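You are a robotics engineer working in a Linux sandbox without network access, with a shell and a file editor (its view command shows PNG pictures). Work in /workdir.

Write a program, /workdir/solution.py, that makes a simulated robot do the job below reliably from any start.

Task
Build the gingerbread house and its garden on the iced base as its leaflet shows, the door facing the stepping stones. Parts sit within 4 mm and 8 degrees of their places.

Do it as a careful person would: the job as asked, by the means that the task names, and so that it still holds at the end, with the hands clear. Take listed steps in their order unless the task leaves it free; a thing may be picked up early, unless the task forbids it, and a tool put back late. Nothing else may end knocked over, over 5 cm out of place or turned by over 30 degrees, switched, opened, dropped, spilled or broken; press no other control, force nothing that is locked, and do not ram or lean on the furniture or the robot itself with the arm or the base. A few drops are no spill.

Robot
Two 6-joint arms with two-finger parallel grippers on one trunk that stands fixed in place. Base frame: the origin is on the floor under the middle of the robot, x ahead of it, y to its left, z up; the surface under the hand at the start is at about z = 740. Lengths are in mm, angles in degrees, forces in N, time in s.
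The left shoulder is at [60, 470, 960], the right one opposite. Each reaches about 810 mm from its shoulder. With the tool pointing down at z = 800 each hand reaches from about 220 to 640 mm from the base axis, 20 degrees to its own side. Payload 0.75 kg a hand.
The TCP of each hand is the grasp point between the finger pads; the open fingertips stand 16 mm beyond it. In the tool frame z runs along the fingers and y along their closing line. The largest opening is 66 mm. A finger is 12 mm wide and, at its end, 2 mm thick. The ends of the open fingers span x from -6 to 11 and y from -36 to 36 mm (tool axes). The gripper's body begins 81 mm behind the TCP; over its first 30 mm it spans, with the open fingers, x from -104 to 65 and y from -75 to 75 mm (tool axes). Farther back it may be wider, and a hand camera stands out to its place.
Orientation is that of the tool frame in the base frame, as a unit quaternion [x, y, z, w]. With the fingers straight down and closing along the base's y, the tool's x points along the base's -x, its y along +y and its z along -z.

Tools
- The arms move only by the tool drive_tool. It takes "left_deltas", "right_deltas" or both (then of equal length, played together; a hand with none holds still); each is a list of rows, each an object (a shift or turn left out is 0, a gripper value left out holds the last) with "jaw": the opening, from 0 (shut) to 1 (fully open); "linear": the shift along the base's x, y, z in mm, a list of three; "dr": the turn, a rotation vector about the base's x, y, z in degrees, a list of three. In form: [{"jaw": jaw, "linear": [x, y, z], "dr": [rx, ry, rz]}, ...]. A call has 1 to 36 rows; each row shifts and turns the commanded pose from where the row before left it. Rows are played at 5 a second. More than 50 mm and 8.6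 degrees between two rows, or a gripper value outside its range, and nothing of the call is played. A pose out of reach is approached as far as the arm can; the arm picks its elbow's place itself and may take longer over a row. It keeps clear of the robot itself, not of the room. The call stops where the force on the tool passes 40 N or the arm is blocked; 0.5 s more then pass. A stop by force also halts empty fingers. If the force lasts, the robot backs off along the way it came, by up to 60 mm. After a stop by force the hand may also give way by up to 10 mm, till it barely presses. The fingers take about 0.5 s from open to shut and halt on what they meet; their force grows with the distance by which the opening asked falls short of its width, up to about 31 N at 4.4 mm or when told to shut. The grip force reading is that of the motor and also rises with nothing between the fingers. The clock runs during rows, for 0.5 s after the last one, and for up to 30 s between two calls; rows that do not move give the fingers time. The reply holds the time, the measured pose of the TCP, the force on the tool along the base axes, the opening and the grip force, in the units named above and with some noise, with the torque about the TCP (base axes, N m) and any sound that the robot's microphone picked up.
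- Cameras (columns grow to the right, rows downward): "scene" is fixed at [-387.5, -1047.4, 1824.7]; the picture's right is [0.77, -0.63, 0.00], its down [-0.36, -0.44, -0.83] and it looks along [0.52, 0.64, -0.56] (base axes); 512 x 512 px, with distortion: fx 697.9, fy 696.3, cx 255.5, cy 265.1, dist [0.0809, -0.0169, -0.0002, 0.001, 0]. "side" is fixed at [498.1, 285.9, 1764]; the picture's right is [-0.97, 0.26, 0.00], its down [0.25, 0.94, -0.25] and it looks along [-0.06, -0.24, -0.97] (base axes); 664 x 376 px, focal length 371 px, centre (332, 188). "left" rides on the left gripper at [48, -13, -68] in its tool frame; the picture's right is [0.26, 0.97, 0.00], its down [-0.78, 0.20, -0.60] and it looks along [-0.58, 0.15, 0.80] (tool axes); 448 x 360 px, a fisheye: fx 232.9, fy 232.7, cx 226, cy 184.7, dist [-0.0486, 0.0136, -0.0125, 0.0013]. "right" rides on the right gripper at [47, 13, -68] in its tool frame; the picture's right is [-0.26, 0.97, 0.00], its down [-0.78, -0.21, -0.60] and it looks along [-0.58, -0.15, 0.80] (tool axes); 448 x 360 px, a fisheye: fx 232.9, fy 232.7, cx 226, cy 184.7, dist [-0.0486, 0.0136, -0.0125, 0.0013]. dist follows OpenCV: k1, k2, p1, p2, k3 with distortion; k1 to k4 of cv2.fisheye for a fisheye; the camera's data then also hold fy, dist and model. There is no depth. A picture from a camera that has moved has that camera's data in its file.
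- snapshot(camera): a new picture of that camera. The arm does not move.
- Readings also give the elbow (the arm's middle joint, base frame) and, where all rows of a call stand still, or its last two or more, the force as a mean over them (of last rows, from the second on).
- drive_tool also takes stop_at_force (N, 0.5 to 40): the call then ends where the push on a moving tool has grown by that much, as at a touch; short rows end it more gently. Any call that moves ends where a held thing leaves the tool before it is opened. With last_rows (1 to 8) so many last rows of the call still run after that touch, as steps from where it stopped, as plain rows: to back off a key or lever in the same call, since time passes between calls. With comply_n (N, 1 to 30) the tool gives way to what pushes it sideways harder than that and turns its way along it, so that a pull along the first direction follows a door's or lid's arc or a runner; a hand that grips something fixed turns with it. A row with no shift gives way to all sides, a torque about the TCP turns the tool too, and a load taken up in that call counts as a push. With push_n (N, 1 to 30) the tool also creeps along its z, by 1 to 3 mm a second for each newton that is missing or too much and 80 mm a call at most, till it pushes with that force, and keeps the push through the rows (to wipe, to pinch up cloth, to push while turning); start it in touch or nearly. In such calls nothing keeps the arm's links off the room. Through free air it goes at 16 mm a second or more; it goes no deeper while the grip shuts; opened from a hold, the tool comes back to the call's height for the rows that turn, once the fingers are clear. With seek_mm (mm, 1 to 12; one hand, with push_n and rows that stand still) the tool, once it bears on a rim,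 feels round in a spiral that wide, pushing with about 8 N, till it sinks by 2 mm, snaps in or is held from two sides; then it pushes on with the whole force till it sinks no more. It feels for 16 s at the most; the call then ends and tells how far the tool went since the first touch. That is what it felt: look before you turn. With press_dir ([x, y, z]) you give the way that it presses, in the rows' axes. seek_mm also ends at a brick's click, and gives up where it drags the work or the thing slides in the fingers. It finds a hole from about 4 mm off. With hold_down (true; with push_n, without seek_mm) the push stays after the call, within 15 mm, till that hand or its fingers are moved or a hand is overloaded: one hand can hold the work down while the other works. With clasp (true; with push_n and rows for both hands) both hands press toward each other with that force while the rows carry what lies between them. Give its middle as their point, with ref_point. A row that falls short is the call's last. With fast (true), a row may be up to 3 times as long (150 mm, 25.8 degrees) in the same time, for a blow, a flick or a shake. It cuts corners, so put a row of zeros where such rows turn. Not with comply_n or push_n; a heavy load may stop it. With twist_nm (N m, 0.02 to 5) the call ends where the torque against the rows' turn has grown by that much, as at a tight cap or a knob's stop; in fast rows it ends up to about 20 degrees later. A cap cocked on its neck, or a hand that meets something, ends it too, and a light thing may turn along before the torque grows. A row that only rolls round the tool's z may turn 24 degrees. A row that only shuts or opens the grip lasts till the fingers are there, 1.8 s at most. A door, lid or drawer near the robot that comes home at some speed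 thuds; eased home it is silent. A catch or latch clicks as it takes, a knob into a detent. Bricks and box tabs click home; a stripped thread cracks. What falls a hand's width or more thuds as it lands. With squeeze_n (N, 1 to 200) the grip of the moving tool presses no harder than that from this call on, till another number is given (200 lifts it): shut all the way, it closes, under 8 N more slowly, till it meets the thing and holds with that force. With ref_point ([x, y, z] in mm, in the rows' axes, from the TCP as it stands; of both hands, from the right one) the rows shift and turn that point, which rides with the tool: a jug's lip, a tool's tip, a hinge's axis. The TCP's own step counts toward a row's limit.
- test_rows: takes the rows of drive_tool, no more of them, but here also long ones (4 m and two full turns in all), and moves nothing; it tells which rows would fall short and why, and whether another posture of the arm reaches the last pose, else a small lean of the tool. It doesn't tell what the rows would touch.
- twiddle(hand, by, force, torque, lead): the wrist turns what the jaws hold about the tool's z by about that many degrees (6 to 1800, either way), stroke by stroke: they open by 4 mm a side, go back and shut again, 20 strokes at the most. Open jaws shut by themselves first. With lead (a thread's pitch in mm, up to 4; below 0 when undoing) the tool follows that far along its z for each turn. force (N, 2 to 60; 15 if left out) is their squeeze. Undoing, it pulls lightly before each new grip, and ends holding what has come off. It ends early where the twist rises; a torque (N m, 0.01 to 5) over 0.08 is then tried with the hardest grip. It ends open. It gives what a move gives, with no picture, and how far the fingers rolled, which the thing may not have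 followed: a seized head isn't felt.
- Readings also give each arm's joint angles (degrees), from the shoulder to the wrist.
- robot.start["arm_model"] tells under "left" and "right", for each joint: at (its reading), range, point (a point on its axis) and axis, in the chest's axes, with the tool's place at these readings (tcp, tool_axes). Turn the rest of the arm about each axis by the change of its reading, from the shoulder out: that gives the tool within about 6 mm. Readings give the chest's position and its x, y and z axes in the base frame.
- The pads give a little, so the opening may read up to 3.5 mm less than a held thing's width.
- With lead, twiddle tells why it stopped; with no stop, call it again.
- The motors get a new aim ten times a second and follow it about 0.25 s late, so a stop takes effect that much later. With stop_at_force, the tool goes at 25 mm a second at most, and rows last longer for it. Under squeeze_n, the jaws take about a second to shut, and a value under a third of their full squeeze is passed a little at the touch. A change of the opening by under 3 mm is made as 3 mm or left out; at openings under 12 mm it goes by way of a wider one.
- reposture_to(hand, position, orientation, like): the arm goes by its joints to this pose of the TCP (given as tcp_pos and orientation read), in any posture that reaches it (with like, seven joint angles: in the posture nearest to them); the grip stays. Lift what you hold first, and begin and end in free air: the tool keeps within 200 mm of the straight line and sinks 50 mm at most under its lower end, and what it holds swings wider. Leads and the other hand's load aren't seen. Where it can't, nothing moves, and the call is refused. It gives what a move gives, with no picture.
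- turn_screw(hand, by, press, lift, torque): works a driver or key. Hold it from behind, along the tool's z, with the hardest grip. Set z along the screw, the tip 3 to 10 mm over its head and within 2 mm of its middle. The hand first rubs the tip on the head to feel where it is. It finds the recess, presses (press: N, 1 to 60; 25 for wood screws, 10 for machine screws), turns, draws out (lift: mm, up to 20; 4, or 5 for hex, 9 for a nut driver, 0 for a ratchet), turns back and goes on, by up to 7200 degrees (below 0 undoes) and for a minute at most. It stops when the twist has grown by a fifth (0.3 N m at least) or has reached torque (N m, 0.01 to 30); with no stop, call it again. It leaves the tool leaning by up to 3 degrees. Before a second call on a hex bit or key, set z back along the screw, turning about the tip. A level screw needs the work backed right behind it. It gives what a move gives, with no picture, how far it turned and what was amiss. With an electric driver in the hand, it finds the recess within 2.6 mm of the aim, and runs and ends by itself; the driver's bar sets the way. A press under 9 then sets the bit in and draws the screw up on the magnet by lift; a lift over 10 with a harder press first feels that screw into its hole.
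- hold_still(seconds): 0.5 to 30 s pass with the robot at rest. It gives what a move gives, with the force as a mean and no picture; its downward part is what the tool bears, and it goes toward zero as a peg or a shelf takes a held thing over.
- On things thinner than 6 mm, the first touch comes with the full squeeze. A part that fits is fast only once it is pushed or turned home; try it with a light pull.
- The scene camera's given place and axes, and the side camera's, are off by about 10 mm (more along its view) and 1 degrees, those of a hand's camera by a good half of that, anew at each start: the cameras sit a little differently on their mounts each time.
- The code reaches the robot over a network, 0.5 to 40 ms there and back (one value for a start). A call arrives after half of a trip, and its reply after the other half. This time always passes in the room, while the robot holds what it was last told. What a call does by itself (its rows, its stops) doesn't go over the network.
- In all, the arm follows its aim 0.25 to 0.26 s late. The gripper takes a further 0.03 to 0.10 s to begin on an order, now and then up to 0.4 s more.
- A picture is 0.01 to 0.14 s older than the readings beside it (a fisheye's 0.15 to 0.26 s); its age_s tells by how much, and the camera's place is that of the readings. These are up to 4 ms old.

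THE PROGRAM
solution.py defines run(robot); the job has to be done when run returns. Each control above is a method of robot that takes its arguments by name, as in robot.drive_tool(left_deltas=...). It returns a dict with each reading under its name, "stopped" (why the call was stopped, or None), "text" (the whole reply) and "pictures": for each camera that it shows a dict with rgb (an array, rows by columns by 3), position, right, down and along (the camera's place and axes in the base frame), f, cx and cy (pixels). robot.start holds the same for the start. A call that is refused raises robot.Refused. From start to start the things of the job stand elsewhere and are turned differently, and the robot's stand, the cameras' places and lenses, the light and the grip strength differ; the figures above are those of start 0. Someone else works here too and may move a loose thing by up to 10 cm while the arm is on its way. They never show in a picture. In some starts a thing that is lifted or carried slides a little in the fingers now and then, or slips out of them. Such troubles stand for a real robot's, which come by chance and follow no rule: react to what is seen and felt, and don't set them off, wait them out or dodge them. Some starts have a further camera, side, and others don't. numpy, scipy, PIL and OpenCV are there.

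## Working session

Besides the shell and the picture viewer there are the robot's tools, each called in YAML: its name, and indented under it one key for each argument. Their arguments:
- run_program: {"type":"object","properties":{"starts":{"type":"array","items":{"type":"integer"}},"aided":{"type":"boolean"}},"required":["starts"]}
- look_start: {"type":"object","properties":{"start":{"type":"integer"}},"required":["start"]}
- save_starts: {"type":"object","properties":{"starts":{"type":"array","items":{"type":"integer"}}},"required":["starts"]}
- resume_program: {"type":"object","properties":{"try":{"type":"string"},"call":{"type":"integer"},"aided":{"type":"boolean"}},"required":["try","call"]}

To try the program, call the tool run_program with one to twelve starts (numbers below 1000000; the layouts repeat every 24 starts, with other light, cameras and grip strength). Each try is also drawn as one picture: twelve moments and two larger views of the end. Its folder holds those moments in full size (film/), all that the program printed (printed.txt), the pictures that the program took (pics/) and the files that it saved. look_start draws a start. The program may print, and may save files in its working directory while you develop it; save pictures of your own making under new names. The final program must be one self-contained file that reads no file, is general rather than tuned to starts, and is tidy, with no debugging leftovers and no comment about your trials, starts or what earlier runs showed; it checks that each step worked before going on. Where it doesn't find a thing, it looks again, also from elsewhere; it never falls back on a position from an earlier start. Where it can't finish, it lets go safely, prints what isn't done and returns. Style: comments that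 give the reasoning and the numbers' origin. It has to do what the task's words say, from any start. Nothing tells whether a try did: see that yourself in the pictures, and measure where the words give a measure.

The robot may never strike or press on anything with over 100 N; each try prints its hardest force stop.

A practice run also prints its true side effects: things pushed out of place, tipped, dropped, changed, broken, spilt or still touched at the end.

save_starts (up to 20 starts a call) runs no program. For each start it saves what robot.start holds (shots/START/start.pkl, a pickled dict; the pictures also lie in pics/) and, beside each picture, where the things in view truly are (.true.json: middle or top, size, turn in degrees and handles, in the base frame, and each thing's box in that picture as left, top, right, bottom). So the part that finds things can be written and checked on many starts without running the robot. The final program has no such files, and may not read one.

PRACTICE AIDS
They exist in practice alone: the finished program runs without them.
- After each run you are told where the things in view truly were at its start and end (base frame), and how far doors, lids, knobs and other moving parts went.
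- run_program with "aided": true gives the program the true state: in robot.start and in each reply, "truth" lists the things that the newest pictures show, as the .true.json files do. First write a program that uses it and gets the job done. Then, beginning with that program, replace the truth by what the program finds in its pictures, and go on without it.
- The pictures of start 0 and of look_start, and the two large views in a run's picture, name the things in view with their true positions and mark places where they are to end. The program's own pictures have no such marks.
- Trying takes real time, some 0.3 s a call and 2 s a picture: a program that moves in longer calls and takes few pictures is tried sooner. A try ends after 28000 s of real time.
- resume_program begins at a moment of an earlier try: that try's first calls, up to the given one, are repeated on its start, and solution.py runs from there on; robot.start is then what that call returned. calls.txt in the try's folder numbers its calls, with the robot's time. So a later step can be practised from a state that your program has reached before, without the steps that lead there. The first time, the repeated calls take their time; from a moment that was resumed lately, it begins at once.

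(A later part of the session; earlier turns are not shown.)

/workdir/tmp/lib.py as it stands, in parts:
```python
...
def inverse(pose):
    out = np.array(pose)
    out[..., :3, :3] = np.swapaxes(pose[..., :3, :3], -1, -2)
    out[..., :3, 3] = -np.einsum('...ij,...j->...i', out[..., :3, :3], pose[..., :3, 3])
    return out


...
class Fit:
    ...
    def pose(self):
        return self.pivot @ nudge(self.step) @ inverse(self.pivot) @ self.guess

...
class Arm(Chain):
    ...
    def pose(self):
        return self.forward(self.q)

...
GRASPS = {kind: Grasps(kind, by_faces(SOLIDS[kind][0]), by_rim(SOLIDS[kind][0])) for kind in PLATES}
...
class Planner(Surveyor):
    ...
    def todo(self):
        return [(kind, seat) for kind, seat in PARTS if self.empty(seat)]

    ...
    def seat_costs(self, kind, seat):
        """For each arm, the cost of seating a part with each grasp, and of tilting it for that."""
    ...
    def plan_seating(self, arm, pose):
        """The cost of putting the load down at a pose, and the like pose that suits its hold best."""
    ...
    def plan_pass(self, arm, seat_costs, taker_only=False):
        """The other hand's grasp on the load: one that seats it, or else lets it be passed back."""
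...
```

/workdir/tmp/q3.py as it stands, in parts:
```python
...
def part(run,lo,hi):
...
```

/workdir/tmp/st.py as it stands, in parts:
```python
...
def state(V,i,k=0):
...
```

```bash
cd /workdir; cat src/j_grasps.py src/k_plan.py
```

```text
# ---------------------------------------------------------------------------------------------
# The ways to hold each kind
# ---------------------------------------------------------------------------------------------

# The turns that leave a part looking the same.
SPINS = turn(2, span(0, 345, 15))
SYMMETRY = {kind: turn(2, [0, 180]) for kind in PLATES}
SYMMETRY.update({'roof': shift()[None], 'lollipop': SPINS, 'stem': SPINS, 'cap': SPINS,
                 'candy stick': np.vstack([SPINS, SPINS @ turn(0, 180)])})


def unseen(kind, holds, margin=0.0):
    """An endless cost where a hold turns a lollipop's stick away from the hand's camera."""
    return np.where((kind == 'lollipop') & (holds[..., 0, 2] > 0.1 - margin), np.inf, 0)


def fingertips(past=0.0):
    """Turns a frame into a tool pose whose fingertips reach `past` beyond that frame's origin."""
    return shift(-TIP_X, 0, np.asarray(past) - TIP_Z)


class Grasps:
    """Tool poses in a part's frame, with the part's width there and a cost for a poor hold.

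    Each stands for all that its part's symmetry makes of it, as the hand cannot tell those apart.
    """

    def __init__(self, kind, *sets):
        tools, widths, costs = (np.concatenate(column) for column in zip(*sets))
        balls = carried(tools, hand_balls(widths + 6))
        free = (Thing(kind, shift()).distance(balls[..., :3], 20) - balls[..., 3]).min(-1) > 0.5
        self.kind, self.tools, self.widths, self.costs = kind, tools[free], widths[free], costs[free]

    def around(self, pose):
        """The tool poses at a part, by grasp and by symmetry."""
        return pose @ SYMMETRY[self.kind] @ self.tools[:, None]


def by_faces(solid):
    """A plate between the pads, from any side. Off its middle, a push turns it in the grip."""
    step = max(solid.size[0] / 4, 6.5)
    tilts = np.r_[span(-60, 60, 10), span(80, 280, 20)]
    x, z, tilt, roll = grid(step * np.arange(4), span(6, 2 * solid.size[2], 0.8 * step), tilts,
                            (0, 180))
    tools = shift(x, 0, z) @ aim(0, tilt, roll) @ fingertips()
    across, back = grid((-4, 0, 4), (1, 5, 9, 13, 17))
    pad = apply(tools, np.c_[TIP_X + across, 0 * back, TIP_Z - back])
    inside = solid.planar(pad[..., 0], pad[..., 2]) < 0
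    cover, root = inside.mean(1), apply(tools, [TIP_X, 0, TIP_Z - 30])
    keep = (cover > 0.55) & (inside[:, back < 6].mean(1) > 0.8)
    keep &= solid.planar(root[:, 0], root[:, 2]) > -3   # no deeper than the hand backs off
    costs = 4 * (1 - cover) + np.abs(pad[..., 0].mean(1)) / 12
    return tools[keep], np.full(keep.sum(), solid.thick), costs[keep]


def by_rim(solid):
    """A plate that has fallen flat, between two places on its rim that face each other.

    That is a poor hold, and costs more than a detour by the other hand.
    """
    points, normals = along(np.vstack([solid.outline, solid.outline[:1]]), 6)
    i, j = np.nonzero(norm(points[:, None] - points) > 0)
    line = points[i] - points[j]
    slant = np.maximum(angle_between(line, normals[i]), angle_between(-line, normals[j]))
    middle = (points[i] + points[j]) / 2
    costs = 18 + slant / 6 + norm(middle - solid.centre[::2]) / 10
    good = np.flatnonzero((slant < 24) & (norm(line) < OPEN - 5) & (middle[:, 0] >= 0)
                          & (solid.planar(*middle.T) < -2))
    pick, tilt = grid(good[np.argsort(costs[good])[:40]], (-30, -15, 0, 15, 30))
    past = solid.thick / 2 - 1 - TIP_HALF * np.abs(np.sin(np.radians(tilt)))
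    frames = shift(middle[pick, 0], 0, middle[pick, 1]) @ turn(0, 90)
    tools = frames @ aim(heading(line[pick]) - 90, tilt) @ fingertips(past)
    return (np.vstack([tools, tools @ shift(2 * TIP_X) @ turn(2, 180)]),
            np.tile(norm(line[pick]), 2), np.tile(costs[pick], 2))


def about_axis(width, heights, pasts, tilts, bearings=(0,), rolls=(0, 180), axis=(0, 0, 0)):
    """A round part, at these heights on its axis. The farther past that, the safer the hold."""
    height, past, bearing, tilt, roll = grid(heights, pasts, bearings, tilts, rolls)
    tools = shift(*axis[:2], height) @ aim(bearing, tilt, roll) @ fingertips(past)
    return tools, np.full(len(tools), width), 0.4 * (max(pasts) - past) + 0.02 * np.abs(height)


GRASPS = {kind: Grasps(kind, by_faces(SOLIDS[kind][0]), by_rim(SOLIDS[kind][0])) for kind in PLATES}
GRASPS.update({kind: Grasps(kind, about_axis(*how)) for kind, how in {
    'roof': (19.0, [17], [2, 5], [0, 10, 20, *span(30, 54, 4)], span(0, 345, 15), (0, 180), KNOB),
    'candy stick': (9.0, [0, -22], [1, 2.5, 4], span(40, 140, 10)),
    'lollipop': (23.0, [0], [2, 4], [*span(0, 60, 5), *span(70, 150, 10)], [0], span(0, 345, 15)),
    'stem': (18.0, [19, 24], [3, 6], span(0, 130, 5)),
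    'cap': (28.5, [5.5], [2, 3, 4], [*span(0, 50, 5), *span(130, 180, 10)])}.items()})


# ---------------------------------------------------------------------------------------------
# Planning: which hand takes a part and how, and where the holders must stand for that
# ---------------------------------------------------------------------------------------------
# Costs are in rough units of risk; an endless cost means that it cannot be done.

BACK = 42.0   # the hand comes and goes along its fingers from this far
HAND_OVER, RELAY = 6.0, 9.0
# The heights over its seat at which a part can catch on something: the rim of a slot or hole,
# the walls' top and the ends of the two notches, the footed tree's tips and the end of its slit,
# the stem's pin. A roof and the candy stick are just laid on.
GATES = {kind: [SLOT_DEPTH] for kind in RESTS}
GATES.update({'window gable': [51, 27.7, 23], 'door gable': [51, 27.7, 23],
              'pointed tree': [58, 29], 'stem': [HOLE_DEPTH], 'lollipop': [HOLE_DEPTH, 10],
              'cap': [8], 'roof': [], 'candy stick': []})
ENTRY = {kind: max(gates, default=5) for kind, gates in GATES.items()}
FOOT = {'wall': 54, 'footed tree': 15, 'fence': 25}   # half the length that goes into a slot
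# What rests on a part of each kind.
BEARS = {'wall': ('window gable', 'door gable'), 'window gable': ('roof',), 'door gable': ('roof',),
         'roof': ('candy stick',), 'footed tree': ('pointed tree',), 'stem': ('cap',)}


def entry_tilt(kind):
    """The tilt that lifts one end of a plate's foot 8 mm over the other; 0 if it has no foot."""
    return np.degrees(np.arcsin(4 / FOOT.get(kind, np.inf)))


def strain(arm, tools, rise=25.0, flattest=65.0, back=BACK):
    """The cost of working at tool poses, by how near the joints come to their limits."""
    costs = np.full(tools.shape[:-2], np.inf)
    steep = angle_between(tools[..., :3, 2], -Z) < flattest   # or the wrist would touch the table
    tools = tools[steep]
    slack = np.min([arm.slack(poses) for poses in
                    (tools, tools @ shift(z=-back), raised(tools, rise))], axis=0)
    # Within a few degrees of a limit, a joint's order cannot lead it by its sag and friction.
    near = 7 * np.exp(-np.abs(slack) / 12) + 6 * np.exp(-np.abs(slack) / 3)
    costs[steep] = np.where(slack > 0, near + 2 + 2 * tools[:, 2, 2], np.inf)
    return costs


def crowding(tools, widths, things, clearance=gap_to, least=0.3):
    """The cost of working at tool poses, by how near the slightly opened hand comes to things.

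    Fingertips may all but touch what a part lies on. Farther back the hand is less well known
    and swings wider, so it keeps up to 8 mm more, also on its way in and out.
    """
    body = np.vstack([BODY + [0, 0, -back, 8] for back in (0, 25, 50)])
    fingers = hand_balls(widths + 7)[..., :-len(BODY), :]
    fingers[..., 3] += np.clip(0.14 * (TIP_Z - 12 - fingers[..., 2]), 0, 7)
    balls = np.concatenate([carried(tools, fingers), carried(tools, body)], -2)
    gaps = clearance(balls, things) if len(tools) else np.zeros(0)
    return np.where(gaps > least, 4 * np.exp(-gaps / 2.5), np.inf)


def laying_costs(kind):
    """For each grasp: nothing if the part can be laid on the table with it, else a high cost."""
    def unable(rest):
        tools = GRASPS[kind].around(rest)
        lowest = carried(tools, hand_balls(GRASPS[kind].widths[:, None] + 7)) @ [0, 0, 1, -1]
        return ~((tools[..., 2, 2] < -0.62) & (lowest.min(-1) > -0.5)).any(1)

    costs = 30.0 * unable(RESTS[kind][0]) + unseen(kind, inverse(GRASPS[kind].tools), 0.25).clip(0, 8)
    # A stem may have to be stood up before it can be taken from above, as a narrow seat needs.
    return costs + 12 * unable(RESTS[kind][-1]) * (kind == 'stem')


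LAYING = {kind: laying_costs(kind) for kind in RESTS}


def best_pass(held, width, grasps, costs, able=True):
    """The cheapest grasp for the other hand that keeps clear of a hand at `held` on the part."""
    tools = grasps.around(shift())
    able = able & (angle_between(tools[..., :3, 2], held[:3, 2]) > 55)
    costs = np.where(able, costs[:, None], np.inf)
    giver = carried(held, hand_balls(width + 16))
    giver[-len(BODY):, 3] += 8
    order = np.argsort(costs, axis=None)[:min(np.isfinite(costs).sum(), 600)]
    for batch in np.array_split(order, len(order) // 40 + 1) if len(order) else []:
        rows, columns = np.unravel_index(batch, costs.shape)
        takers = carried(tools[rows, columns], hand_balls(grasps.widths[rows] + 16))
        gaps = ball_gaps(takers, giver)
        total = np.where(gaps > 3.5, costs[rows, columns] + 4 * np.exp(-gaps / 5), np.inf)
        for best in np.argsort(total)[:np.isfinite(total).sum()]:
            tool = tools[rows[best], columns[best]]
            backed = np.array([takers[best] - BACK * tool[:, 2], takers[best] + BACK * held[:, 2]])
            if ball_gaps(backed, giver).min() > 14:   # the gap opens as either hand backs off
                return total[best], tool, grasps.widths[rows[best]]
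    return np.inf, None, None


def swept(holder, step):
    """Points on a holder's rim all along a shift."""
    x, y = SOLIDS[holder.kind][0].size[:2]
    rim = along(np.array([(x, -y), (x, y), (-x, y), (-x, -y), (x, -y)]), 12)[0]
    rim = np.vstack([rim, np.transpose(grid((-x, x), (-y, y)))])
    rim = apply(holder.pose, np.insert(rim, 2, 3, axis=1))
    return rim + np.linspace(0, 1, int(norm(step) / 12) + 2)[:, None, None] * step


class Planner(Surveyor):
    def __init__(self, robot):
        super().__init__(robot)
        self.seatings = self.ways_to_seat()

    @staticmethod
    def ways_to_seat():
        """For each part of the leaflet: its grasps, in the base's frame, that the rest leaves free."""
        built, seatings = [Thing('base', shift())], []
        for kind, seat in PARTS:
            grasps = GRASPS[kind]
            tools = grasps.around(seat)
            rows, columns = np.nonzero(tools[..., 2, 2] < -0.55)
            costs = crowding(tools[rows, columns], grasps.widths[rows], built) + grasps.costs[rows]
            costs += unseen(kind, inverse(grasps.tools[rows]), 0.25)
            keep = np.flatnonzero(costs < costs.min() + 4)
            keep = np.random.default_rng(0).permutation(keep)[:220]   # a sample tells enough
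            seatings.append((rows[keep], tools[rows, columns][keep], costs[keep]))
            built.append(Thing(kind, seat))
        return seatings

    def built(self):
        """The parts that are built in, in the leaflet's order."""
        return sorted((thing for thing in self.things if thing.seat is not None),
                      key=lambda thing: [kind for kind, _ in PARTS].index(thing.kind))

    def empty(self, seat):
        return all(norm((seat - thing.seat)[:3, 3]) > 1 for thing in self.built())

    def todo(self):
        return [(kind, seat) for kind, seat in PARTS if self.empty(seat)]

    def loose(self, kind):
        return [thing for thing in self.standing() if thing.kind == kind and thing.seat is None]

    def effort(self, arm, tools, widths, but, rise=25.0, held=False):
        """The cost for an arm to work at tool poses among all standing things but one.

        A part that is held already may have slid, and is allowed more than a plan is: if the
        fingertips land first, it drops the last 2 mm.
        """
        costs = strain(arm, tools, rise, *((73.0, BACK / 2) if held else (64.0, BACK)))
        able = np.isfinite(costs)
        if able.any():
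            forearms = carried(arm.links(arm.solve(tools[able]))[2], FOREARM_BALLS)
            costs[able] += np.where(self.clearance(forearms, self.standing(but)) > 10, 0, np.inf)
            costs[able] += crowding(tools[able], np.broadcast_to(widths, able.shape)[able],
                                    self.standing(but), self.clearance, -2.0 if held else 0.3)
        return costs

    def offers(self, arm, kind, pose, but=None, rise=25.0, extra=0.0):
        """The costs, by grasp and symmetry, for an arm to hold a part at a pose."""
        grasps = GRASPS[kind]
        costs = np.outer(grasps.costs + extra, np.ones(len(SYMMETRY[kind])))
        rows = np.isfinite(costs[:, 0])
        costs[rows] += self.effort(arm, grasps.around(pose)[rows], grasps.widths[rows, None], but,
                                   rise)
        return costs

    def seat_costs(self, kind, seat):
        """For each arm, the cost of seating a part with each grasp, and of tilting it for that."""
        pose, extra = self.base.pose @ seat, unseen(kind, inverse(GRASPS[kind].tools), 0.25)
        costs = {}
        for arm in self.arms:
            offers = self.offers(arm, kind, pose, None, ENTRY[kind] + 25, extra)
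            if kind in FOOT:
                able = np.where(np.isfinite(offers).any(1), -GRASPS[kind].costs, np.inf)
                tilted = raised(pose, 9) @ turn(1, entry_tilt(kind) * np.array([-1, 1]))
                offers += 0.5 * np.min([self.offers(arm, kind, each, None, 16, able).clip(0, 12)
                                        for each in tilted], axis=0)
            costs[arm] = offers.min(1)
        return costs

    def plan_pick(self, things, seat_costs):
        """The cheapest way to get one of these parts on its way: (thing, arm, grasp, width)."""
        best = (np.inf, None)
        for thing, arm in itertools.product(things, self.arms):
            grasps, costs = GRASPS[thing.kind], self.offers(arm, thing.kind, thing.pose, thing)
            tools = grasps.around(shift())[np.arange(len(costs)), costs.argmin(1)]
            costs, passed = costs.min(1), seat_costs[self.other(arm)]
            least = min(each.min() for each in seat_costs.values())
            totals = costs + np.minimum(seat_costs[arm], least + 25 + LAYING[thing.kind])
            for row in np.argsort(costs)[:160] if thing.kind in PLATES else []:
                if costs[row] + HAND_OVER + passed.min() >= min(totals.min(), best[0]):
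                    break
                totals[row] = min(totals[row], costs[row] + HAND_OVER
                                  + best_pass(tools[row], grasps.widths[row], grasps, passed)[0])
            totals += self.whim(len(totals))
            row = totals.argmin()
            if totals[row] < best[0]:
                best = totals[row], (thing, arm, tools[row], grasps.widths[row])
        return best[1]

    def plan_seating(self, arm, pose):
        """The cost of putting the load down at a pose, and the like pose that suits its hold best."""
        poses = pose @ SYMMETRY[arm.load.kind]
        tools = poses @ inverse(arm.hold)
        costs = self.effort(arm, tools, arm.width, None, ENTRY[arm.load.kind] + 15, True)
        if norm(pose[:3, 3] - arm.load.pose[:3, 3]) < 80:   # so near, it had best not turn much
            costs += angle_between(poses[:, :3, :2].sum(-1), arm.load.pose[:3, :2].sum(-1)) / 10
        return costs.min(), poses[costs.argmin()]

    def plan_entry(self, arm, pose):
        """The poses by which the load goes down into its seat: for each stage a list of them.

        A slot leaves 0.6 mm of play to each side, no more than the arm scatters. So a plate goes
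        in with one corner first, which needs a true aim only across the slot. It then slides up
        to the slot's end and is set level, guided by the slot.
        """
        if arm.load.kind in FALL:   # if it or a finger bore on the roofs, it would prise them apart
            poses = shift(z=span(-0.5, 3, 0.5)) @ pose
            room = gap_to(carried(poses @ inverse(arm.hold), hand_balls(arm.gap)), self.standing())
            return [[poses[np.argmax(room >= min(1.5, room[-1]))]]]
        foot = FOOT.get(arm.load.kind)
        stages = [[raised(pose, gate - 4)] for gate in GATES[arm.load.kind]]
        if foot:
            shares = np.array([0, 0.5, -0.5, 1, -1])
            corners, tilts = np.sign(shares) * foot, turn(1, shares * entry_tilt(arm.load.kind))
            inside, at_end = (stages[0][0] @ shift(corners + shares * gap) @ tilts @ shift(-corners)
                              for gap in (-2.5, 2))
            costs = self.effort(arm, inside @ inverse(arm.hold), arm.width, None, 16, True)
            best = np.argmin(costs - 6 * np.abs(shares))
            stages = [[inside[best]], [at_end[best], stages[0][0] @ shift(2 * shares[best])]]
        return stages + [[raised(pose, -2)]]

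    def plan_pass(self, arm, seat_costs, taker_only=False):
        """The other hand's grasp on the load: one that seats it, or else lets it be passed back."""
        grasps, held, taker = GRASPS[arm.load.kind], inverse(arm.hold), self.other(arm)
        able = True
        if taker_only:   # the load stays where it is
            tools = grasps.around(arm.load.pose) @ shift(z=[0, -BACK - 15])[:, None, None]
            able = (taker.slack(tools) > 0).all(0)
            able[able] = (self.room_to_meet(arm.balls(), taker.balls(taker.solve(tools[:, able]), 22))
                          > -10).all(0)
        _, tool, width = best_pass(held, arm.width, grasps, seat_costs[taker], able)
        costs = grasps.costs.copy()
        for _ in range(40 if tool is None else 0):
            _, tool, width = best_pass(held, arm.width, grasps, costs, able)
            if tool is None or best_pass(tool, width, grasps, seat_costs[arm])[1] is not None:
                break
            like = angle_between(grasps.around(shift())[..., :3, 2], tool[:3, 2]).min(1) < 5
            costs[like] = np.inf
        if tool is None:
            raise Trouble(f'the {arm.load.kind} cannot be passed on')
        return tool, width

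    def room_to_meet(self, giving, taking):
        """What a taker's balls have to spare from the room, and either forearm from the other arm."""
        forearm = slice(-len(FOREARM_BALLS), None)
        return np.min([self.clearance(taking, self.standing()) - self.ROOMY - 5,
                       ball_gaps(taking[..., forearm, :], giving) - self.ALOOF,
                       ball_gaps(taking, giving[forearm]) - self.ALOOF], axis=0)

    def plan_meeting(self, arm, grasp, width):
        """Where a hand holds its load out for the other's grasp: low, and not over the house."""
        taker = self.other(arm)
        x, y, z, bearing, tilt, roll = grid((270, 350, 430, 510), span(-180, 180, 90), (880, 940),
                                            span(15, 105, 30), (30, 50, 70, 90), span(0, 330, 30))
        gives = shift(x, y, z) @ aim(arm.sign * bearing, tilt, roll)
        takes = gives @ arm.hold @ grasp
        slack = np.min([each.slack(poses @ shift(z=-back)) for back in (0, BACK + 15)
                        for each, poses in ((arm, gives), (taker, takes))], axis=0)
        costs = 7 * np.exp(-slack / 12) + (z - 880) / 60
        costs += 3 * (self.base.distance(np.c_[x, y, 0 * z + TABLE + 9], 30) < 30)
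        costs += np.abs(arm.solve(gives) - arm.q).max(1) / 90 + self.whim(len(gives))
        for i in np.argsort(np.where(slack > 3, costs, np.inf))[:min((slack > 3).sum(), 400)]:
            backs = shift(z=[0, -BACK - 15, -BACK - 40])
            giving = arm.balls(arm.solve(gives[i] @ backs), OPEN)
            taking = taker.balls(taker.solve(takes[i] @ backs), OPEN)
            if (self.clearance(giving, self.standing()).min() > self.ROOMY + 5
                    and self.room_to_meet(giving[0], taking).min() > 0):
                return gives[i]
        raise Trouble('the hands have nowhere to meet')

    def free_places(self, thing, arm, takers=(), lane=None):
        """Costs and poses at which a part can lie, off the lane in which a holder is to be drawn.

        Those come first that are handy for this arm and for one that is to take it up again.
        """
        things = self.standing(thing)
        rests = [moved(rest, -apply(rest, thing.middle) * [1, 1, 0]) for rest in RESTS[thing.kind]]
        x, y = grid(span(210, 700, 25), span(self.right_end + 30, self.left_end - 30, 25))
        spots = np.c_[x, y, 0 * x + TABLE + 8]
        spots = spots[np.all([other.distance(spots) > 35 for other in things], axis=0)]
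        far = np.min([norm(spots - each.shoulder) for each in takers or [arm]], axis=0)
        order = np.abs(np.maximum(far, norm(spots - arm.shoulder)) - 520) + 30 * self.whim(len(far))
        for spot, rest in itertools.product(spots[np.argsort(order)], rests):
            poses = flat(*spot[:2], span(0, 340, 20)) @ rest
            balls = carried(poses, PART_BALLS[thing.kind])
            x, y = balls[..., 0], balls[..., 1]
            inside = ((x > 205) & (y > self.right_end + 30) & (y < self.left_end - 20)).all(1)
            for pose in poses[inside & (gap_to(balls, things) > 24)]:
                if lane is None or Thing(thing.kind, pose).distance(lane, 30).min() > 26:
                    # Close by the robot, the arm has to shun its trunk.
                    yield 30 * (rest is not rests[0]) + max(280 - spot[0], 0) / 20, pose

    def plan_put_down(self, arm, seat_costs=None, lane=None):
        """A free place for the load. If costs are given, it is one from where the load can be taken
        to its seat, or failing that, from where it can be laid down anew.
        """
        kind, aims = arm.load.kind, [{}]
        if seat_costs:
            aims = [{each: costs for each, costs in seat_costs.items() if np.isfinite(costs).any()},
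                    dict.fromkeys(self.arms, LAYING[kind])]
        # If the load has slid far into the hand, it has to fall the last bit.
        for fall, takers in itertools.product((0, 5, 12, 25, 45), aims):
            offers = []
            for extra, pose in itertools.islice(self.free_places(arm.load, arm, takers, lane), 1500):
                cost, pose = self.plan_seating(arm, raised(pose, fall))
                pose = raised(pose, -fall)
                if np.isfinite(cost) and takers:
                    cost += min(self.offers(each, kind, pose, extra=costs).min()
                                for each, costs in takers.items())
                offers += [(cost + extra, pose)] * bool(np.isfinite(cost))
                if len(offers) > 60:
                    break
            if offers:
                return min(offers, key=lambda offer: offer[0])[1]
        raise Trouble(f'no free place for the {kind}')

    def clearing_costs(self, thing, lane):
        """For each arm, the cost of getting a part out of a lane with each grasp."""
        costs = {}
        for arm in self.arms:
            places = itertools.islice(self.free_places(thing, arm, lane=lane), 0, 120, 4)
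            able = any(np.isfinite(self.offers(arm, thing.kind, pose, thing)).any() for _, pose in places)
            costs[arm] = LAYING[thing.kind] + 20 * (not able)
        return costs

    def rack_places(self, kind):
        """Poses in the rack's slots that are free for a plate."""
        room = 90 - SOLIDS[kind][0].size[0]
        poses = self.rack.pose @ flat(*grid(RACK_SLOTS, np.linspace(-room, room, 3)), 90, RACK_FLOOR)
        return poses[gap_to(carried(poses, PART_BALLS[kind]), self.riders(self.rack)) > 5]

    def riders(self, holder):
        """The things that stand in or lie on a holder."""
        return [thing for thing in self.standing(holder) if thing.kind in RESTS
                and holder.distance(np.r_[thing.centre[:2], TABLE + 9][None], 1)[0] <= 0
                and thing.centre[2] > TABLE + 18]

    def in_the_way(self, holder, step, others):
        """The things that a holder would come too near on a shift."""
        rim, hits = swept(holder, step), []
        for thing in others:
            gaps = thing.distance(np.vstack([rim, rim + 11 * Z]), 30).min(1)
            if gaps.min() < (min(14.0, gaps[0] - 1.5) if thing.kind not in RESTS else 22.0):
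                hits.append(thing)
        return hits

    def plan_site(self, holder, costs_at, keep_off=()):
        """The best shift for a holder. Loose parts in its way count against it."""
        x, y = grid(span(-300, 60, 20), span(-160, 160, 20))
        steps = np.c_[x, y, 0 * x]
        others = self.standing(holder, *self.riders(holder)) + list(keep_off)
        near, right, _ = swept(holder, 0 * Z)[0].min(0)
        # It stays clear of the robot's platform, of the table's end and of the work on the left.
        steps = steps[(x >= min(205 - near, 0)) & (y >= min(self.right_end - right, 0))
                      & (y <= max(self.left_end - 110 - holder.centre[1], 0))]
        hits = [self.in_the_way(holder, step, others) if norm(step) else [] for step in steps]
        able = [i for i, hit in enumerate(hits) if all(thing.kind in RESTS for thing in hit)]
        costs = costs_at(shift(*steps[able].T) @ holder.pose) + [
            RELAY * len(hits[i]) + norm(steps[i]) / 40 + 5 * (norm(steps[i]) > 0) for i in able]
        return steps[able[costs.argmin()]]

    def rack_costs(self):
        """Gives the cost, for poses of the rack, of taking its plates out. Any miss costs 100."""
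        ways = []
        for thing in self.riders(self.rack):
            costs = np.repeat(GRASPS[thing.kind].costs, len(SYMMETRY[thing.kind]))
            tools = GRASPS[thing.kind].around(thing.pose).reshape(-1, 4, 4)
            widths = np.repeat(GRASPS[thing.kind].widths, len(SYMMETRY[thing.kind]))
            steep = tools[:, 2, 2] < -0.6
            costs = costs[steep] + crowding(tools[steep], widths[steep], [self.rack])
            ways.append(inverse(self.rack.pose) @ tools[steep][costs < costs.min() + 1.5])
        return lambda poses: sum((np.minimum(strain(self.arms[0], poses[:, None] @ tools).min(1), 100)
                                  for tools in ways), np.zeros(len(poses)))

    def base_costs(self):
        """Gives the cost, for poses of the base, of building the rest. Any miss costs 100."""
        jobs, left = [], {kind: itertools.cycle(self.loose(kind) or [None]) for kind in RESTS}
        for (kind, seat), seating in zip(PARTS, self.seatings):
            if self.empty(seat):
                thing = next(left[kind])
                picks = [strain(arm, GRASPS[kind].around(thing.pose)).min(1) if thing else
                         np.zeros(len(GRASPS[kind].costs)) for arm in self.arms]
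                detour = min(np.min(picks), 7) + (HAND_OVER if kind in PLATES else RELAY + 6)
                jobs.append((ENTRY[kind] + 25, seating, np.minimum(picks, detour)))

        def costs_at(poses):
            total = np.zeros(len(poses))
            for rise, (rows, tools, costs), picks in jobs:
                tools = poses[:, None] @ tools
                room = self.clearance(carried(tools, BODY[[0, 6, 9, 12]]), []) > 8
                total += np.min([np.where(room, strain(arm, tools, rise) + costs + pick[rows], 100)
                                 for arm, pick in zip(self.arms, picks)], axis=(0, 2)).clip(0, 100)
            return total
        return costs_at

    def plan_drag(self, holder, step):
        """The arm, and the pose in a free slot, with which to drag a holder by a step."""
        slots = SLOTS if holder is self.base else [(x, 0, 8.2, 186) for x in RACK_SLOTS]
        top = SOLIDS[holder.kind][-1].half[-1, 1]
        tools = []
        for x, y, length, width in slots:
            reach = max(length, width) / 2 - 13
            place, tilt, roll = grid(np.linspace(-reach, reach, int(reach / 5) + 1),
                                     span(-45, 45, 15), (0, 180))
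            tools.append(flat(x, y, 90 * (width > length), top) @ shift(place) @ aim(0, tilt, roll))
        tools = holder.pose @ np.vstack(tools)
        # Pulled off its middle, a holder swings round; pushed from behind, it swerves.
        lever = (tools[:, :3, 3] - holder.centre) @ np.transpose([unit(step), np.cross(Z, unit(step))])
        costs = np.abs(lever[:, 1]) / 6 + np.maximum(-lever[:, 0], 0) / 12
        tools, others = tools @ fingertips(), self.standing(holder)
        costs += crowding(raised(tools, -3), np.zeros(len(tools)), others, self.clearance)
        costs += crowding(moved(tools, step), np.zeros(len(tools)),
                          self.standing(holder, *self.riders(holder)), self.clearance)
        costs = np.array([costs + strain(arm, tools) + strain(arm, moved(tools, step + 25 * unit(step)))
                          + self.whim(len(tools)) for arm in self.arms])
        if not np.isfinite(costs.min()):
            raise Trouble(f'no slot of the {holder.kind} is in reach')
        side, best = np.unravel_index(costs.argmin(), costs.shape)
        return self.arms[side], tools[best]
```

```bash
cd /workdir; dmesg 2>/dev/null | grep -i -E "oom|killed" | tail -3; for k in 151 152 155; do echo == $k; grep -n -m1 "cannot be passed" runs/037_start$k/note.txt | cut -c1-100; n=$(grep -n -m1 "cannot be passed" runs/037_start$k/note.txt | cut -d: -f1); sed -n "$((n-12)),$((n))p" runs/037_start$k/note.txt | cut -c1-200; done; cat tmp/st.py; cat tmp/dbg.py
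```

```text
== 151
154:[1725  898 151] hand_over TROUBLE the footed tree cannot be passed on [('hand_over', 2350), ('pl
[1641  851 141]   gauge v2  try0 m0.66 n90 [-0.1 -0.3 -0.5 -0.4 -0.4  1. ] AT [  2.1  -0.6   8.7  -0.2 -15.1  -0.5]
[1646  853 141]     aim [-2.5 -0.   9. ] err [ 1.9  0.9  0.3  0.1 -0.  -0.2]
[1652  856 141]     aim [-2. -0.  5.] err [ 0.9 -0.4 -1.7 -0.  -0.  -0.1]
[1659  857 143]   gauge v2  try0 m0.70 n74 [-0.1 -0.1  0.7 -0.4  0.2  0.9] AT [-0.7 -0.8  2.8 -0.  -0.3  0. ]
[1667  859 143]     aim [-0. -0. -2.] err [-0.6  0.5  2.1  0.2 -0.1  0.1]
[1674  861 145]   gauge v2  try0 m0.72 n74 [ 0.2 -0.2 -0.4 -0.7 -0.3  0.8] AT [-1.   0.7  0.6 -0.2  0.2  0.2]
[1687  867 147] verify SEATED footed tree [438.  82. 783.]m0.32 n193 [ 0.3 -0.8 -0.1 -4.7 -1.2 -0.4]
[1699  878 149] inspect footed tree [375. 322. 780.]m0.30 n149 [-4.8 -0.1  0.3  9.   0.4 -3. ]
[1709  886 150]   pregrasp m0.27 n97 [-1.3 -0.8 -0.1  4.2 -0.2 -0.2]
[1718  895 150]   closed 5.0/6 force 21.5 [ 1.  -0.3 -0.1  0.  -0.1  0.1]
[1724  898 151]   gauge v1  try0 m0.60 n45 [ 0.1 -0.5 -1.2 -0.4 -0.9 -0.1] 
[1724  898 151] pick True footed tree [374. 320. 807.] left tilt 22 gap 5.0 slack 45
[1725  898 151] hand_over TROUBLE the footed tree cannot be passed on [('hand_over', 2350), ('plan_pass', 2047)]
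== 152
205:[2695 1316 187] hand_over TROUBLE the pointed tree cannot be passed on [('hand_over', 2350), ('p
[2561 1263 177]   gauge v2  try0 m0.57 n128 [-0.9 -0.3 -0.1 -0.8 -1.2  0.4] AT [  2.3   0.8   9.    0.7 -16.7  -0.9]
[2569 1266 177]     aim [-2.5  0.   9. ] err [ 2.7  1.2 -0.5  0.1 -0.5 -0.4]
[2583 1268 177]     aim [-2.  0.  5.] err [ 2.9 -0.6 -0.6 -0.2 -0.6 -0.2]
[2596 1270 179]   gauge v2  try0 m0.61 n116 [ 0.4 -0.1 -0.4  0.1  0.1  0.3] AT [ 0.5 -0.7  4.9 -0.7 -0.5  0.6]
[2606 1273 179]     aim [ 0.  0. -2.] err [ 0.  -0.2  1.8 -0.1  0.  -0.1]
[2618 1275 181]   gauge v2  try0 m0.60 n116 [ 0.1  0.1 -0.3 -0.6 -0.6  0.5] AT [ 0.9  0.3  0.   0.3 -0.6 -0.9]
[2639 1284 183] verify SEATED footed tree [ 285. -159.  783.]m0.32 n128 [-0.8 -0.4  0.1 -2.6 -0.6 -0.2]
[2659 1296 185] inspect pointed tree [350. 224. 784.]m0.73 n146 [-0.9  0.8  0.9 -9.8  0.3 -1.8]
[2669 1302 186]   pregrasp m0.74 n50 [ 0.6 -0.9  0.2 -0.5 -0.1  1.7]
[2684 1313 186]   closed 5.0/6 force 21.0 [ 0.5 -0.6 -0.1 -0.1  0.2  0.2]
[2695 1316 187]   gauge v1  try1 m0.57 n27 [-0.9  0.  -0.8 -0.2  1.4 -0.1] 
[2695 1316 187] pick True pointed tree [349. 225. 806.] left tilt 41 gap 5.0 slack 32
[2695 1316 187] hand_over TROUBLE the pointed tree cannot be passed on [('hand_over', 2350), ('plan_pass', 2047)]
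== 155
432:[4347 2281 364] hand_over TROUBLE the fence cannot be passed on [('hand_over', 2350), ('plan_pas
[4257 2242 355]     aim [2. 0. 5.] err [-0.8 -0.2  1.3  0.1 -0.  -0.1]
[4261 2243 357] sight_base m0.75 n170 [ 0.   0.1 -0.1] | m0.72 n14 [-1.7 -2.1  1.6] | m0.90 n141 [ 0.1  0.3 -0.5]
[4261 2243 357]   gauge v2  try0 m0.71 n106 [ 0.8 -0.9  0.   0.  -0.2 -0.2] AT [ 0.6  0.1  6.2  0.2 -0.2 -0. ]
[4271 2246 357]     aim [-0.  0. -2.] err [-0.1  0.3  2.2  0.1  0.1  0.1]
[4283 2248 359] sight_base m0.77 n166 [-0.  -0.1 -0.1] | m0.47 n15 [-1.7 -1.9  1.3] | m0.92 n140 [ 0.1  0.4 -0.6]
[4283 2248 359]   gauge v2  try0 m0.67 n85 [ 0.1 -0.6 -0.3  0.2  0.1 -0.3] AT [-0.5  0.5  0.5 -0.   0.2  0.3]
[4305 2255 361] verify SEATED fence [277. -62. 767.]m0.32 n122 [-3.4  0.5 -0.6  2.8 -0.3  0.4]
[4318 2263 362] inspect fence [337. 351. 761.]m0.84 n22 [ 0.   0.1  0.   0.5 -0.3 -0. ]
[4325 2267 363]   pregrasp m0.60 n32 [0.5 0.5 0.2 0.7 0.2 1.5]
[4339 2278 363]   closed 5.0/6 force 30.1 [ 0.9 -1.5  0.4  0.3  0.2 -0.1]
[4347 2281 364]   gauge v1  try0 m0.65 n51 [-1.   0.8 -2.9  0.1 -2.6  0.4] 
[4347 2281 364] pick True fence [338. 350. 789.] left tilt 15 gap 5.0 slack 34
[4347 2281 364] hand_over TROUBLE the fence cannot be passed on [('hand_over', 2350), ('plan_pass', 2047)]
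"state(V,i): a Builder on a kinematic stand-in, as things stood at view i"
from sv import *
import lib as S
class Rb:
    class Refused(Exception): pass
    def __init__(s,k): s.start=pickle.load(open(f'/workdir/shots/{k%24}/start.pkl','rb'))
def state(V,i,k=0):
    b=S.Builder(Rb(k)); d=V[i].d
    for arm in b.arms:
        w=[v for v in V[:i+2] if v.d['arm']==arm.name][-1].d if arm.name!=d['arm'] else d
        arm.reading,arm.zero,arm.mount=w['reading'],w['zero'],w['mount']; arm.gap=w.get('gap',66)
        def go(path,gap=None,free=True,arm=arm):
            arm.reading=path[-1]-arm.zero; arm.gap=arm.gap if gap is None else gap
            if arm.load: arm.load.pose=arm.pose@arm.hold
        arm.follow=go; arm.anchor=lambda:None
    for kind,p,seated,held in d['things']:
        t=S.Thing(kind,p); b.things.append(t)
        if kind=='base': b.base=t
        if kind=='rack': b.rack=t; b.left_end=355
        if kind=='block': b.right_end=t.centre[1]-115
        if seated:
            t.seat=inverse(b.base.pose)@p
        if held:
            arm=min(b.arms,key=lambda a:norm(a.pose[:3,3]-t.centre)); arm.load=t; arm.hold=inverse(arm.pose)@p; arm.grasp=inverse(arm.hold)
            arm.width={'lollipop':23,'roof':19,'stem':18,'cap':28.5,'candy stick':9}.get(kind,6.5); arm.gap=arm.width-2
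    r0=[t for t in next(v for v in V if any(t[0]=='rack' for t in v.d['things']) and any(t[0]=='block' for t in v.d['things'])).d['things'] if t[0]=='rack'][0]
    b.rack_place=S.Thing('rack',r0[1]); b.left_end=b.rack_place.centre[1]+125; b.floor,b.far_end=TABLE,np.inf; b.arranged=True
    return b


# ---- development only ----
import resource, pickle, time, traceback, os
np.set_printoptions(precision=2,suppress=True,linewidth=170)
NOTE=open('note.txt','w'); T0=time.time(); VIEWS=[]; MOVES=[]; NOW={'t':0,'calls':0,'wait':0}
def say(*a): print('[%4.0f %4.0f %3d]'%(time.time()-T0,NOW['t'],len(VIEWS)),*a,file=NOTE,flush=True)
class Spy:
    def __init__(s,r): s.r=r; s.start=r.start; s.Refused=r.Refused
    def __getattr__(s,n):
        def f(**kw):
            t=time.time()
            try: r=getattr(s.r,n)(**kw)
            except s.Refused as e: say('REFUSED',n,str(e)[:110]); raise
            NOW['wait']+=time.time()-t; NOW['calls']+=1; NOW['t']=r.get('t',NOW['t']); NOW['last']=r
            if r.get('stopped'): say('STOP',r['stopped'])
            return r
        return f
def wrap_method(cls,name):
    def deco(g):
        f=getattr(cls,name); setattr(cls,name,lambda s,*a,**k:g(f,s,*a,**k))
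    return deco
@wrap_method(Bench,'snap')
def _(f,s,arm):
    v=f(s,arm); v.index=len(VIEWS); r=NOW['last']; p=r['pictures'][arm.name]
    VIEWS.append(dict(pic={**p,'rgb':cv2.imencode('.png',p['rgb'])[1]},pose=v.pose,hands=v.hands,balance=v.balance,arm=arm.name,reading=arm.reading,zero=arm.zero,mount=arm.mount,truth=r.get('truth'),
        things=[(t.kind,t.pose.copy(),t.seat is not None,any(a.load is t for a in s.arms)) for t in s.things],call=NOW['calls'],t=NOW['t']))
    return v
@wrap_method(Arm,'follow')
def _(f,s,path,*a,**k):
    q0=s.q; f(s,path,*a,**k); MOVES.append((s.name,q0,path[-1],s.q,s.trim.copy(),np.diff(np.vstack([q0,path]),axis=0)[-1],len(path)))
DONE=[0,0]
def dump():
    while DONE[0]<len(VIEWS):
        a,b=DONE[0],min(DONE[0]+90,len(VIEWS)); pickle.dump(dict(views=VIEWS[a:b],moves=MOVES[DONE[1]:]),open('log_%04d.pkl'%a,'wb')); DONE[:]=b,len(MOVES); VIEWS[a:b]=[0]*(b-a)
def finish():
    dump(); say('end; waited %.0f cpu %.0f calls %d rss %d'%(NOW['wait'],time.process_time(),NOW['calls'],resource.getrusage(0).ru_maxrss/1024))
```

```bash
cd /workdir; diff -r src_v7 src | head -150; cat tmp/sv.py | head -30; sed -n 1,12p tmp/q3.py
```

```text
diff -r src_v7/a_maths.py src/a_maths.py
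5a6
> import copy
diff -r src_v7/d_edges.py src/d_edges.py
43c43
< def opening_edges(corners, height, step):
---
> def opening_edges(corners, step):
45,46c45,51
<     points, normals = along(np.vstack([corners, corners[:1]]), step)
<     return samples(np.insert(points, 2, height, axis=1), Z, -np.insert(normals, 2, 0, axis=1), PAINTED)
---
>     points, normals = along(np.vstack([corners, corners[:1]])[:, :2], step)
>     return samples(np.insert(points, 2, corners[0, 2], axis=1), Z, -np.insert(normals, 2, 0, axis=1),
>                    PAINTED)
> 
> 
> def slot_corners(x, y, length, width, height):
>     return np.array([(1, -1, 0), (1, 1, 0), (-1, 1, 0), (-1, -1, 0)]) / 2 * [length, width, 0] + [x, y, height]
50,51c55
<     corners = np.array([(1, -1), (1, 1), (-1, 1), (-1, -1)]) * [length / 2, width / 2] + [x, y]
<     return opening_edges(corners, height, 4.0 if max(length, width) < 60 else 7.0)
---
>     return opening_edges(slot_corners(x, y, length, width, height), 4.0 if max(length, width) < 60 else 7.0)
55,56c59,68
<     corners = apply(turn(2, span(0, 324, 36)), X * radius / np.cos(np.radians(18)))[:, :2]
<     return opening_edges(corners + [x, y], height, 1e6)
---
>     corners = apply(turn(2, span(0, 324, 36)), X * radius / np.cos(np.radians(18)))
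>     return opening_edges(corners + [x, y, height], 1e6)
> 
> 
> def crease_edges(solid):
>     """Where two faces of a plate's rim meet: on glossy chocolate they differ much in shade."""
>     sides = along(np.vstack([solid.outline, solid.outline[:1]]), 1e6)[1]
>     corners, out = (np.insert(a, 1, 0, axis=1)
>                     for a in (solid.outline, unit(sides + np.roll(sides, 1, axis=0))))
>     return np.vstack([samples(corners + y * Y, out, np.cross(out, Y), PAINTED) for y in (-1.5, 0, 1.5)])
130a143
> EDGES['fence']['gloss'] = crease_edges(SOLIDS['fence'][0])
146a160,163
> # Outlines of what looks just like chocolate: the slots with their shadows, and the stones.
> DARK = {'base': [slot_edges(x, y, a + 1, b + 1, BASE_TOP)[:, :3] for x, y, a, b in SLOTS]
>         + [hole_edges(*stone, BASE_TOP)[:, :3] for stone in STONES],
>         'rack': [slot_edges(x, 0, 9.2, 187, RACK_TOP)[:, :3] for x in RACK_SLOTS]}
diff -r src_v7/e_vision.py src/e_vision.py
15c15
<     'cocoa': [(7, -4.5, -1, -0.75), (0, 0, -2, -0.3), (6, 0, 0, -0.5)],
---
>     'cocoa': [(10, -7, -0.5, -0.9), (0, -4, -1.5, 1.8), (6, 0, 0, -0.5)],
20c20
< COLOURS.update(paper=COLOURS['sugar'], glaze=COLOURS['orange'])
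---
> COLOURS.update(paper=COLOURS['sugar'], glaze=COLOURS['orange'], gloss=COLOURS['cocoa'])
23c23
< FICKLE = ('cream', 'paper', 'glaze')
---
> FICKLE = ('cream', 'paper', 'glaze', 'gloss')
36a37
>         self.heeded = None   # else 0 for the pixels that are to be left out, 1 for the others
57a59,72
>     def for_kind(self, kind, things):
>         """This view as it serves to find a kind among things: for a fence, without their slots."""
>         if kind != 'fence':
>             return self
>         view, heeded = copy.copy(self), np.ones(self.rgb.shape[:2], np.float32)
>         for thing in things:
>             for rim in DARK.get(thing.kind, ()):
>                 cv2.fillPoly(heeded, [np.int32(np.round(self.project(apply(thing.pose, rim))))], 0)
>         view.heeded = cv2.erode(heeded, np.ones((3, 3)))
>         return view
> 
>     def heeds(self, pixels):
>         return 1.0 if self.heeded is None or not len(pixels) else sample(self.heeded, pixels)
> 
82,83c97,101
<         smooth = cv2.GaussianBlur(image, (0, 0), blur)
<         x, y = (cv2.Sobel(smooth, -1, k, 1 - k, ksize=1, scale=1.25 * np.hypot(blur, 1))
---
>         heeded = 1.0 if self.heeded is None else cv2.merge([self.heeded] * (image.size // self.heeded.size))
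>         smooth = cv2.GaussianBlur(image * heeded, (0, 0), blur)
>         if self.heeded is not None:
>             smooth /= cv2.GaussianBlur(heeded, (0, 0), blur) + 1e-3
>         x, y = (heeded * cv2.Sobel(smooth, -1, k, 1 - k, ksize=1, scale=1.25 * np.hypot(blur, 1))
137a156,157
>         if len(points):
>             seen &= np.ravel(view.heeds(view.project(points)[None])) > 0.5
166a187
>         fitting *= self.view.heeds(line[:, 4:-4])
191a213
>         self.sights = [view.for_kind(kind, others) for view in views]
210c232
<                   for view in self.views for colour, edges in self.edges.items()]
---
>                   for view in self.sights for colour, edges in self.edges.items()]
diff -r src_v7/i_survey.py src/i_survey.py
9c9
<     return kind in PLATES and pose[2, 2] > 0.8
---
>     return kind in PLATES and pose[2, 2] > 0.8 and pose[2, 3] > TABLE + RACK_FLOOR / 2
198c198
<                 scores = agreements(kind, poses, best, 2)
---
>                 scores = agreements(kind, poses, [view.for_kind(kind, self.things) for view in best], 2)
205c205
<                     and fit.match > (0.35 if len(views) > 1 else 0.55) and fit.count > 25):
---
>                     and fit.match > (0.35 if len(views) > 1 else 0.55) and fit.count > 10 + 12 * len(fit.views)):
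214a215,216
>             if kind in PLATES:   # it may have landed on its foot
>                 yield sweep(kind, shift(z=level), views, self.things, 4, allowed)
diff -r src_v7/j_grasps.py src/j_grasps.py
59c59,62
<     """A plate that has fallen flat, between two places on its rim that face each other."""
---
>     """A plate that has fallen flat, between two places on its rim that face each other.
> 
>     That is a poor hold, and costs more than a detour by the other hand.
>     """
65c68
<     costs = 6 + slant / 6 + norm(middle - solid.centre[::2]) / 10
---
>     costs = 18 + slant / 6 + norm(middle - solid.centre[::2]) / 10
diff -r src_v7/k_plan.py src/k_plan.py
29c29
< def strain(arm, tools, rise=25.0, flattest=65.0):
---
> def strain(arm, tools, rise=25.0, flattest=65.0, back=BACK):
35c35
<                     (tools, tools @ shift(z=-BACK), raised(tools, rise))], axis=0)
---
>                     (tools, tools @ shift(z=-back), raised(tools, rise))], axis=0)
142c142
<         costs = strain(arm, tools, rise, 73.0 if held else 64.0)
---
>         costs = strain(arm, tools, rise, *((73.0, BACK / 2) if held else (64.0, BACK)))
diff -r src_v7/l_handle.py src/l_handle.py
89,90c89,93
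<             return Fit(kind, guess, views, spread * [loose, 1, loose, 1, loose, 1], self.standing(),
<                        arm.pose @ pads)
---
>             fit = Fit(kind, guess, views, spread * [loose, 1, loose, 1, loose, 1], self.standing(),
>                       arm.pose @ pads)
>             between = apply(arm.pose @ pads, np.outer((-6, 0, 6), Z))
>             fit.match *= fit.thing.distance(between).min() < 4   # else the fingers would be empty
>             return fit
100c103
<             scores = agreements(kind, guesses, views, 2)
---
>             scores = agreements(kind, guesses, best.sights, 2)
"sv.py RUN_startK i j k ... : views with the believed things drawn in"
from data import *
import sys
def overlay(v,k=2,kinds=None,things=None):
    im=cv2.resize(bgr(v),None,fx=k,fy=k,interpolation=cv2.INTER_CUBIC)
    T=things or [Thing(a,p) for a,p,_,_ in v.d['things']]
    for t in T:
        if t.kind=='leaflet' or (kinds and t.kind not in kinds): continue
        for c in EDGES[t.kind]:
            tr=Trace(v,c,EDGES[t.kind][c],t,t.pose,[o for o in T if o is not t])
            for p in tr.pixels: cv2.circle(im,(int((p[0]+.5)*k*16-8),int((p[1]+.5)*k*16-8)),16,(255,0,0) if t.kind in HOLDERS else (0,255,0),-1,cv2.LINE_AA,4)
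    return im
def crop(v,im,P,k,r):
    p=(v.project(np.array([P],float))[0]+.5)*k; return cv2.getRectSubPix(im,(2*r,2*r),(float(p[0]),float(p[1])))
def sheet(ims,cols,path='/workdir/tmp/a.png'):
    while len(ims)%cols: ims.append(ims[0]*0)
    cv2.imwrite(path,np.vstack([np.hstack(ims[i:i+cols]) for i in range(0,len(ims),cols)]))
if __name__=='__main__':
    V,L=load(sys.argv[1]); a=sys.argv[2:]; z=0
    if a[0].startswith('z'): z=float(a.pop(0)[1:])
    ims=[]
    for i in map(int,a):
        v=V[i]
        if z:
            im=overlay(v,z); held=[Thing(a,p) for a,p,_,h in v.d['things'] if h]
            P=held[0].centre if held else apply(v.pose@inverse(v.d['mount']),[0,0,45])
            im=crop(v,im,P,z,240)
        else: im=overlay(v,1.5)
        ims.append(label(im,'%d %s'%(i,v.d['arm'])))
    sheet(ims,min(len(ims),3 if z else 2))
"fences in the rack: surveys, and 140's later looks"
from st import *
import re
def part(run,lo,hi):
    out={}
    for f in sorted(glob.glob(f'/workdir/runs/{run}/log*.pkl')):
        a=int(f[-8:-4])
        if a>hi or a+95<lo: continue
        for j,d in enumerate(pickle.load(open(f,'rb'))['views']):
            if lo<=a+j<hi:
                v=S.View({**d['pic'],'rgb':cv2.imdecode(d['pic']['rgb'],1)},d['pose'],d['hands']); v.balance=d['balance']; v.d=d; out[a+j]=v
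    return [out[k] for k in sorted(out)]
```

```bash
cd /workdir/tmp; cat > p1.py <<'E'
from q3 import *
import time
def st(run,i,k):
    V=part(run,0,45)+part(run,i-12,i+3); return V,state(V,45+12,k)
if __name__=='__main__':
  for k,i in ((151,150),(152,186),(155,363)):
    V,b=st('037_start%d'%k,i,k); arm=[a for a in b.arms if a.load][0]; kind,seat=b.todo()[0]; G=GRASPS[kind]
    print(k,kind,arm.name,len(G.costs),'rim',(G.widths>8).sum(),'held',inverse(arm.hold)[:3,2].round(2),inverse(arm.hold)[:3,3].round(0))
    sc=b.seat_costs(kind,seat)
    for a in b.arms:
        ok=np.isfinite(sc[a]); print('  ',a.name,'finite',ok.sum(),'faces',(ok&(G.widths<8)).sum(),'min',sc[a].min().round(1),'tilts',np.unique(np.degrees(np.arctan2(G.tools[ok,0,2],-G.tools[ok,2,2])).round()))
    print('   seating now',b.plan_seating(arm,b.base.pose@seat)[0])
    t0=time.time()
    try: r=b.plan_pass(arm,sc); print('  ok',r[0][:3,2],r[1])
    except Trouble as e: print(e)
    print(time.time()-t0)
E
tail -5 q3.py; python3 p1.py
```

```text
    for j,batch in enumerate(b.lying('fence',V[:10])):
        near=lambda spot:[v for v in sorted(V[:10],key=lambda v:norm(v.eye-spot)) if v.shows(spot[None])[0]][:3]
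        F=[b.fit('fence',g,near(S.Thing('fence',g).centre)) for g in batch]
        print('    ',j,' '.join('%s %.0f:m%.2f n%d%s'%(f.thing.centre.round(),yaw_of(f.pose),f.share,f.count,'' if b.plausible(f.thing) else 'X') for f in F))
        if j==1: break
151 footed tree left 726 rim 36 held [-0.34 -0.   -0.94] [ 2.  0. 35.]
   left finite 0 faces 0 min inf tilts []
   right finite 18 faces 18 min 10.8 tilts [-20. -10.  20.]
   seating now inf
the footed tree cannot be passed on
0.22255229949951172
152 pointed tree left 592 rim 18 held [ 0.64 -0.   -0.77] [-6. -0. 57.]
   left finite 0 faces 0 min inf tilts []
   right finite 8 faces 8 min 3.9 tilts [-30. -20.]
   seating now inf
  ok [-0.5   0.   -0.87] 6.0
0.0015804767608642578
155 fence left 890 rim 344 held [-0.17 -0.   -0.98] [ 6. -0. 36.]
   left finite 0 faces 0 min inf tilts []
   right finite 32 faces 30 min 4.4 tilts [-20. -10.   0.  10.  20.]
   seating now inf
the fence cannot be passed on
0.17517304420471191
```

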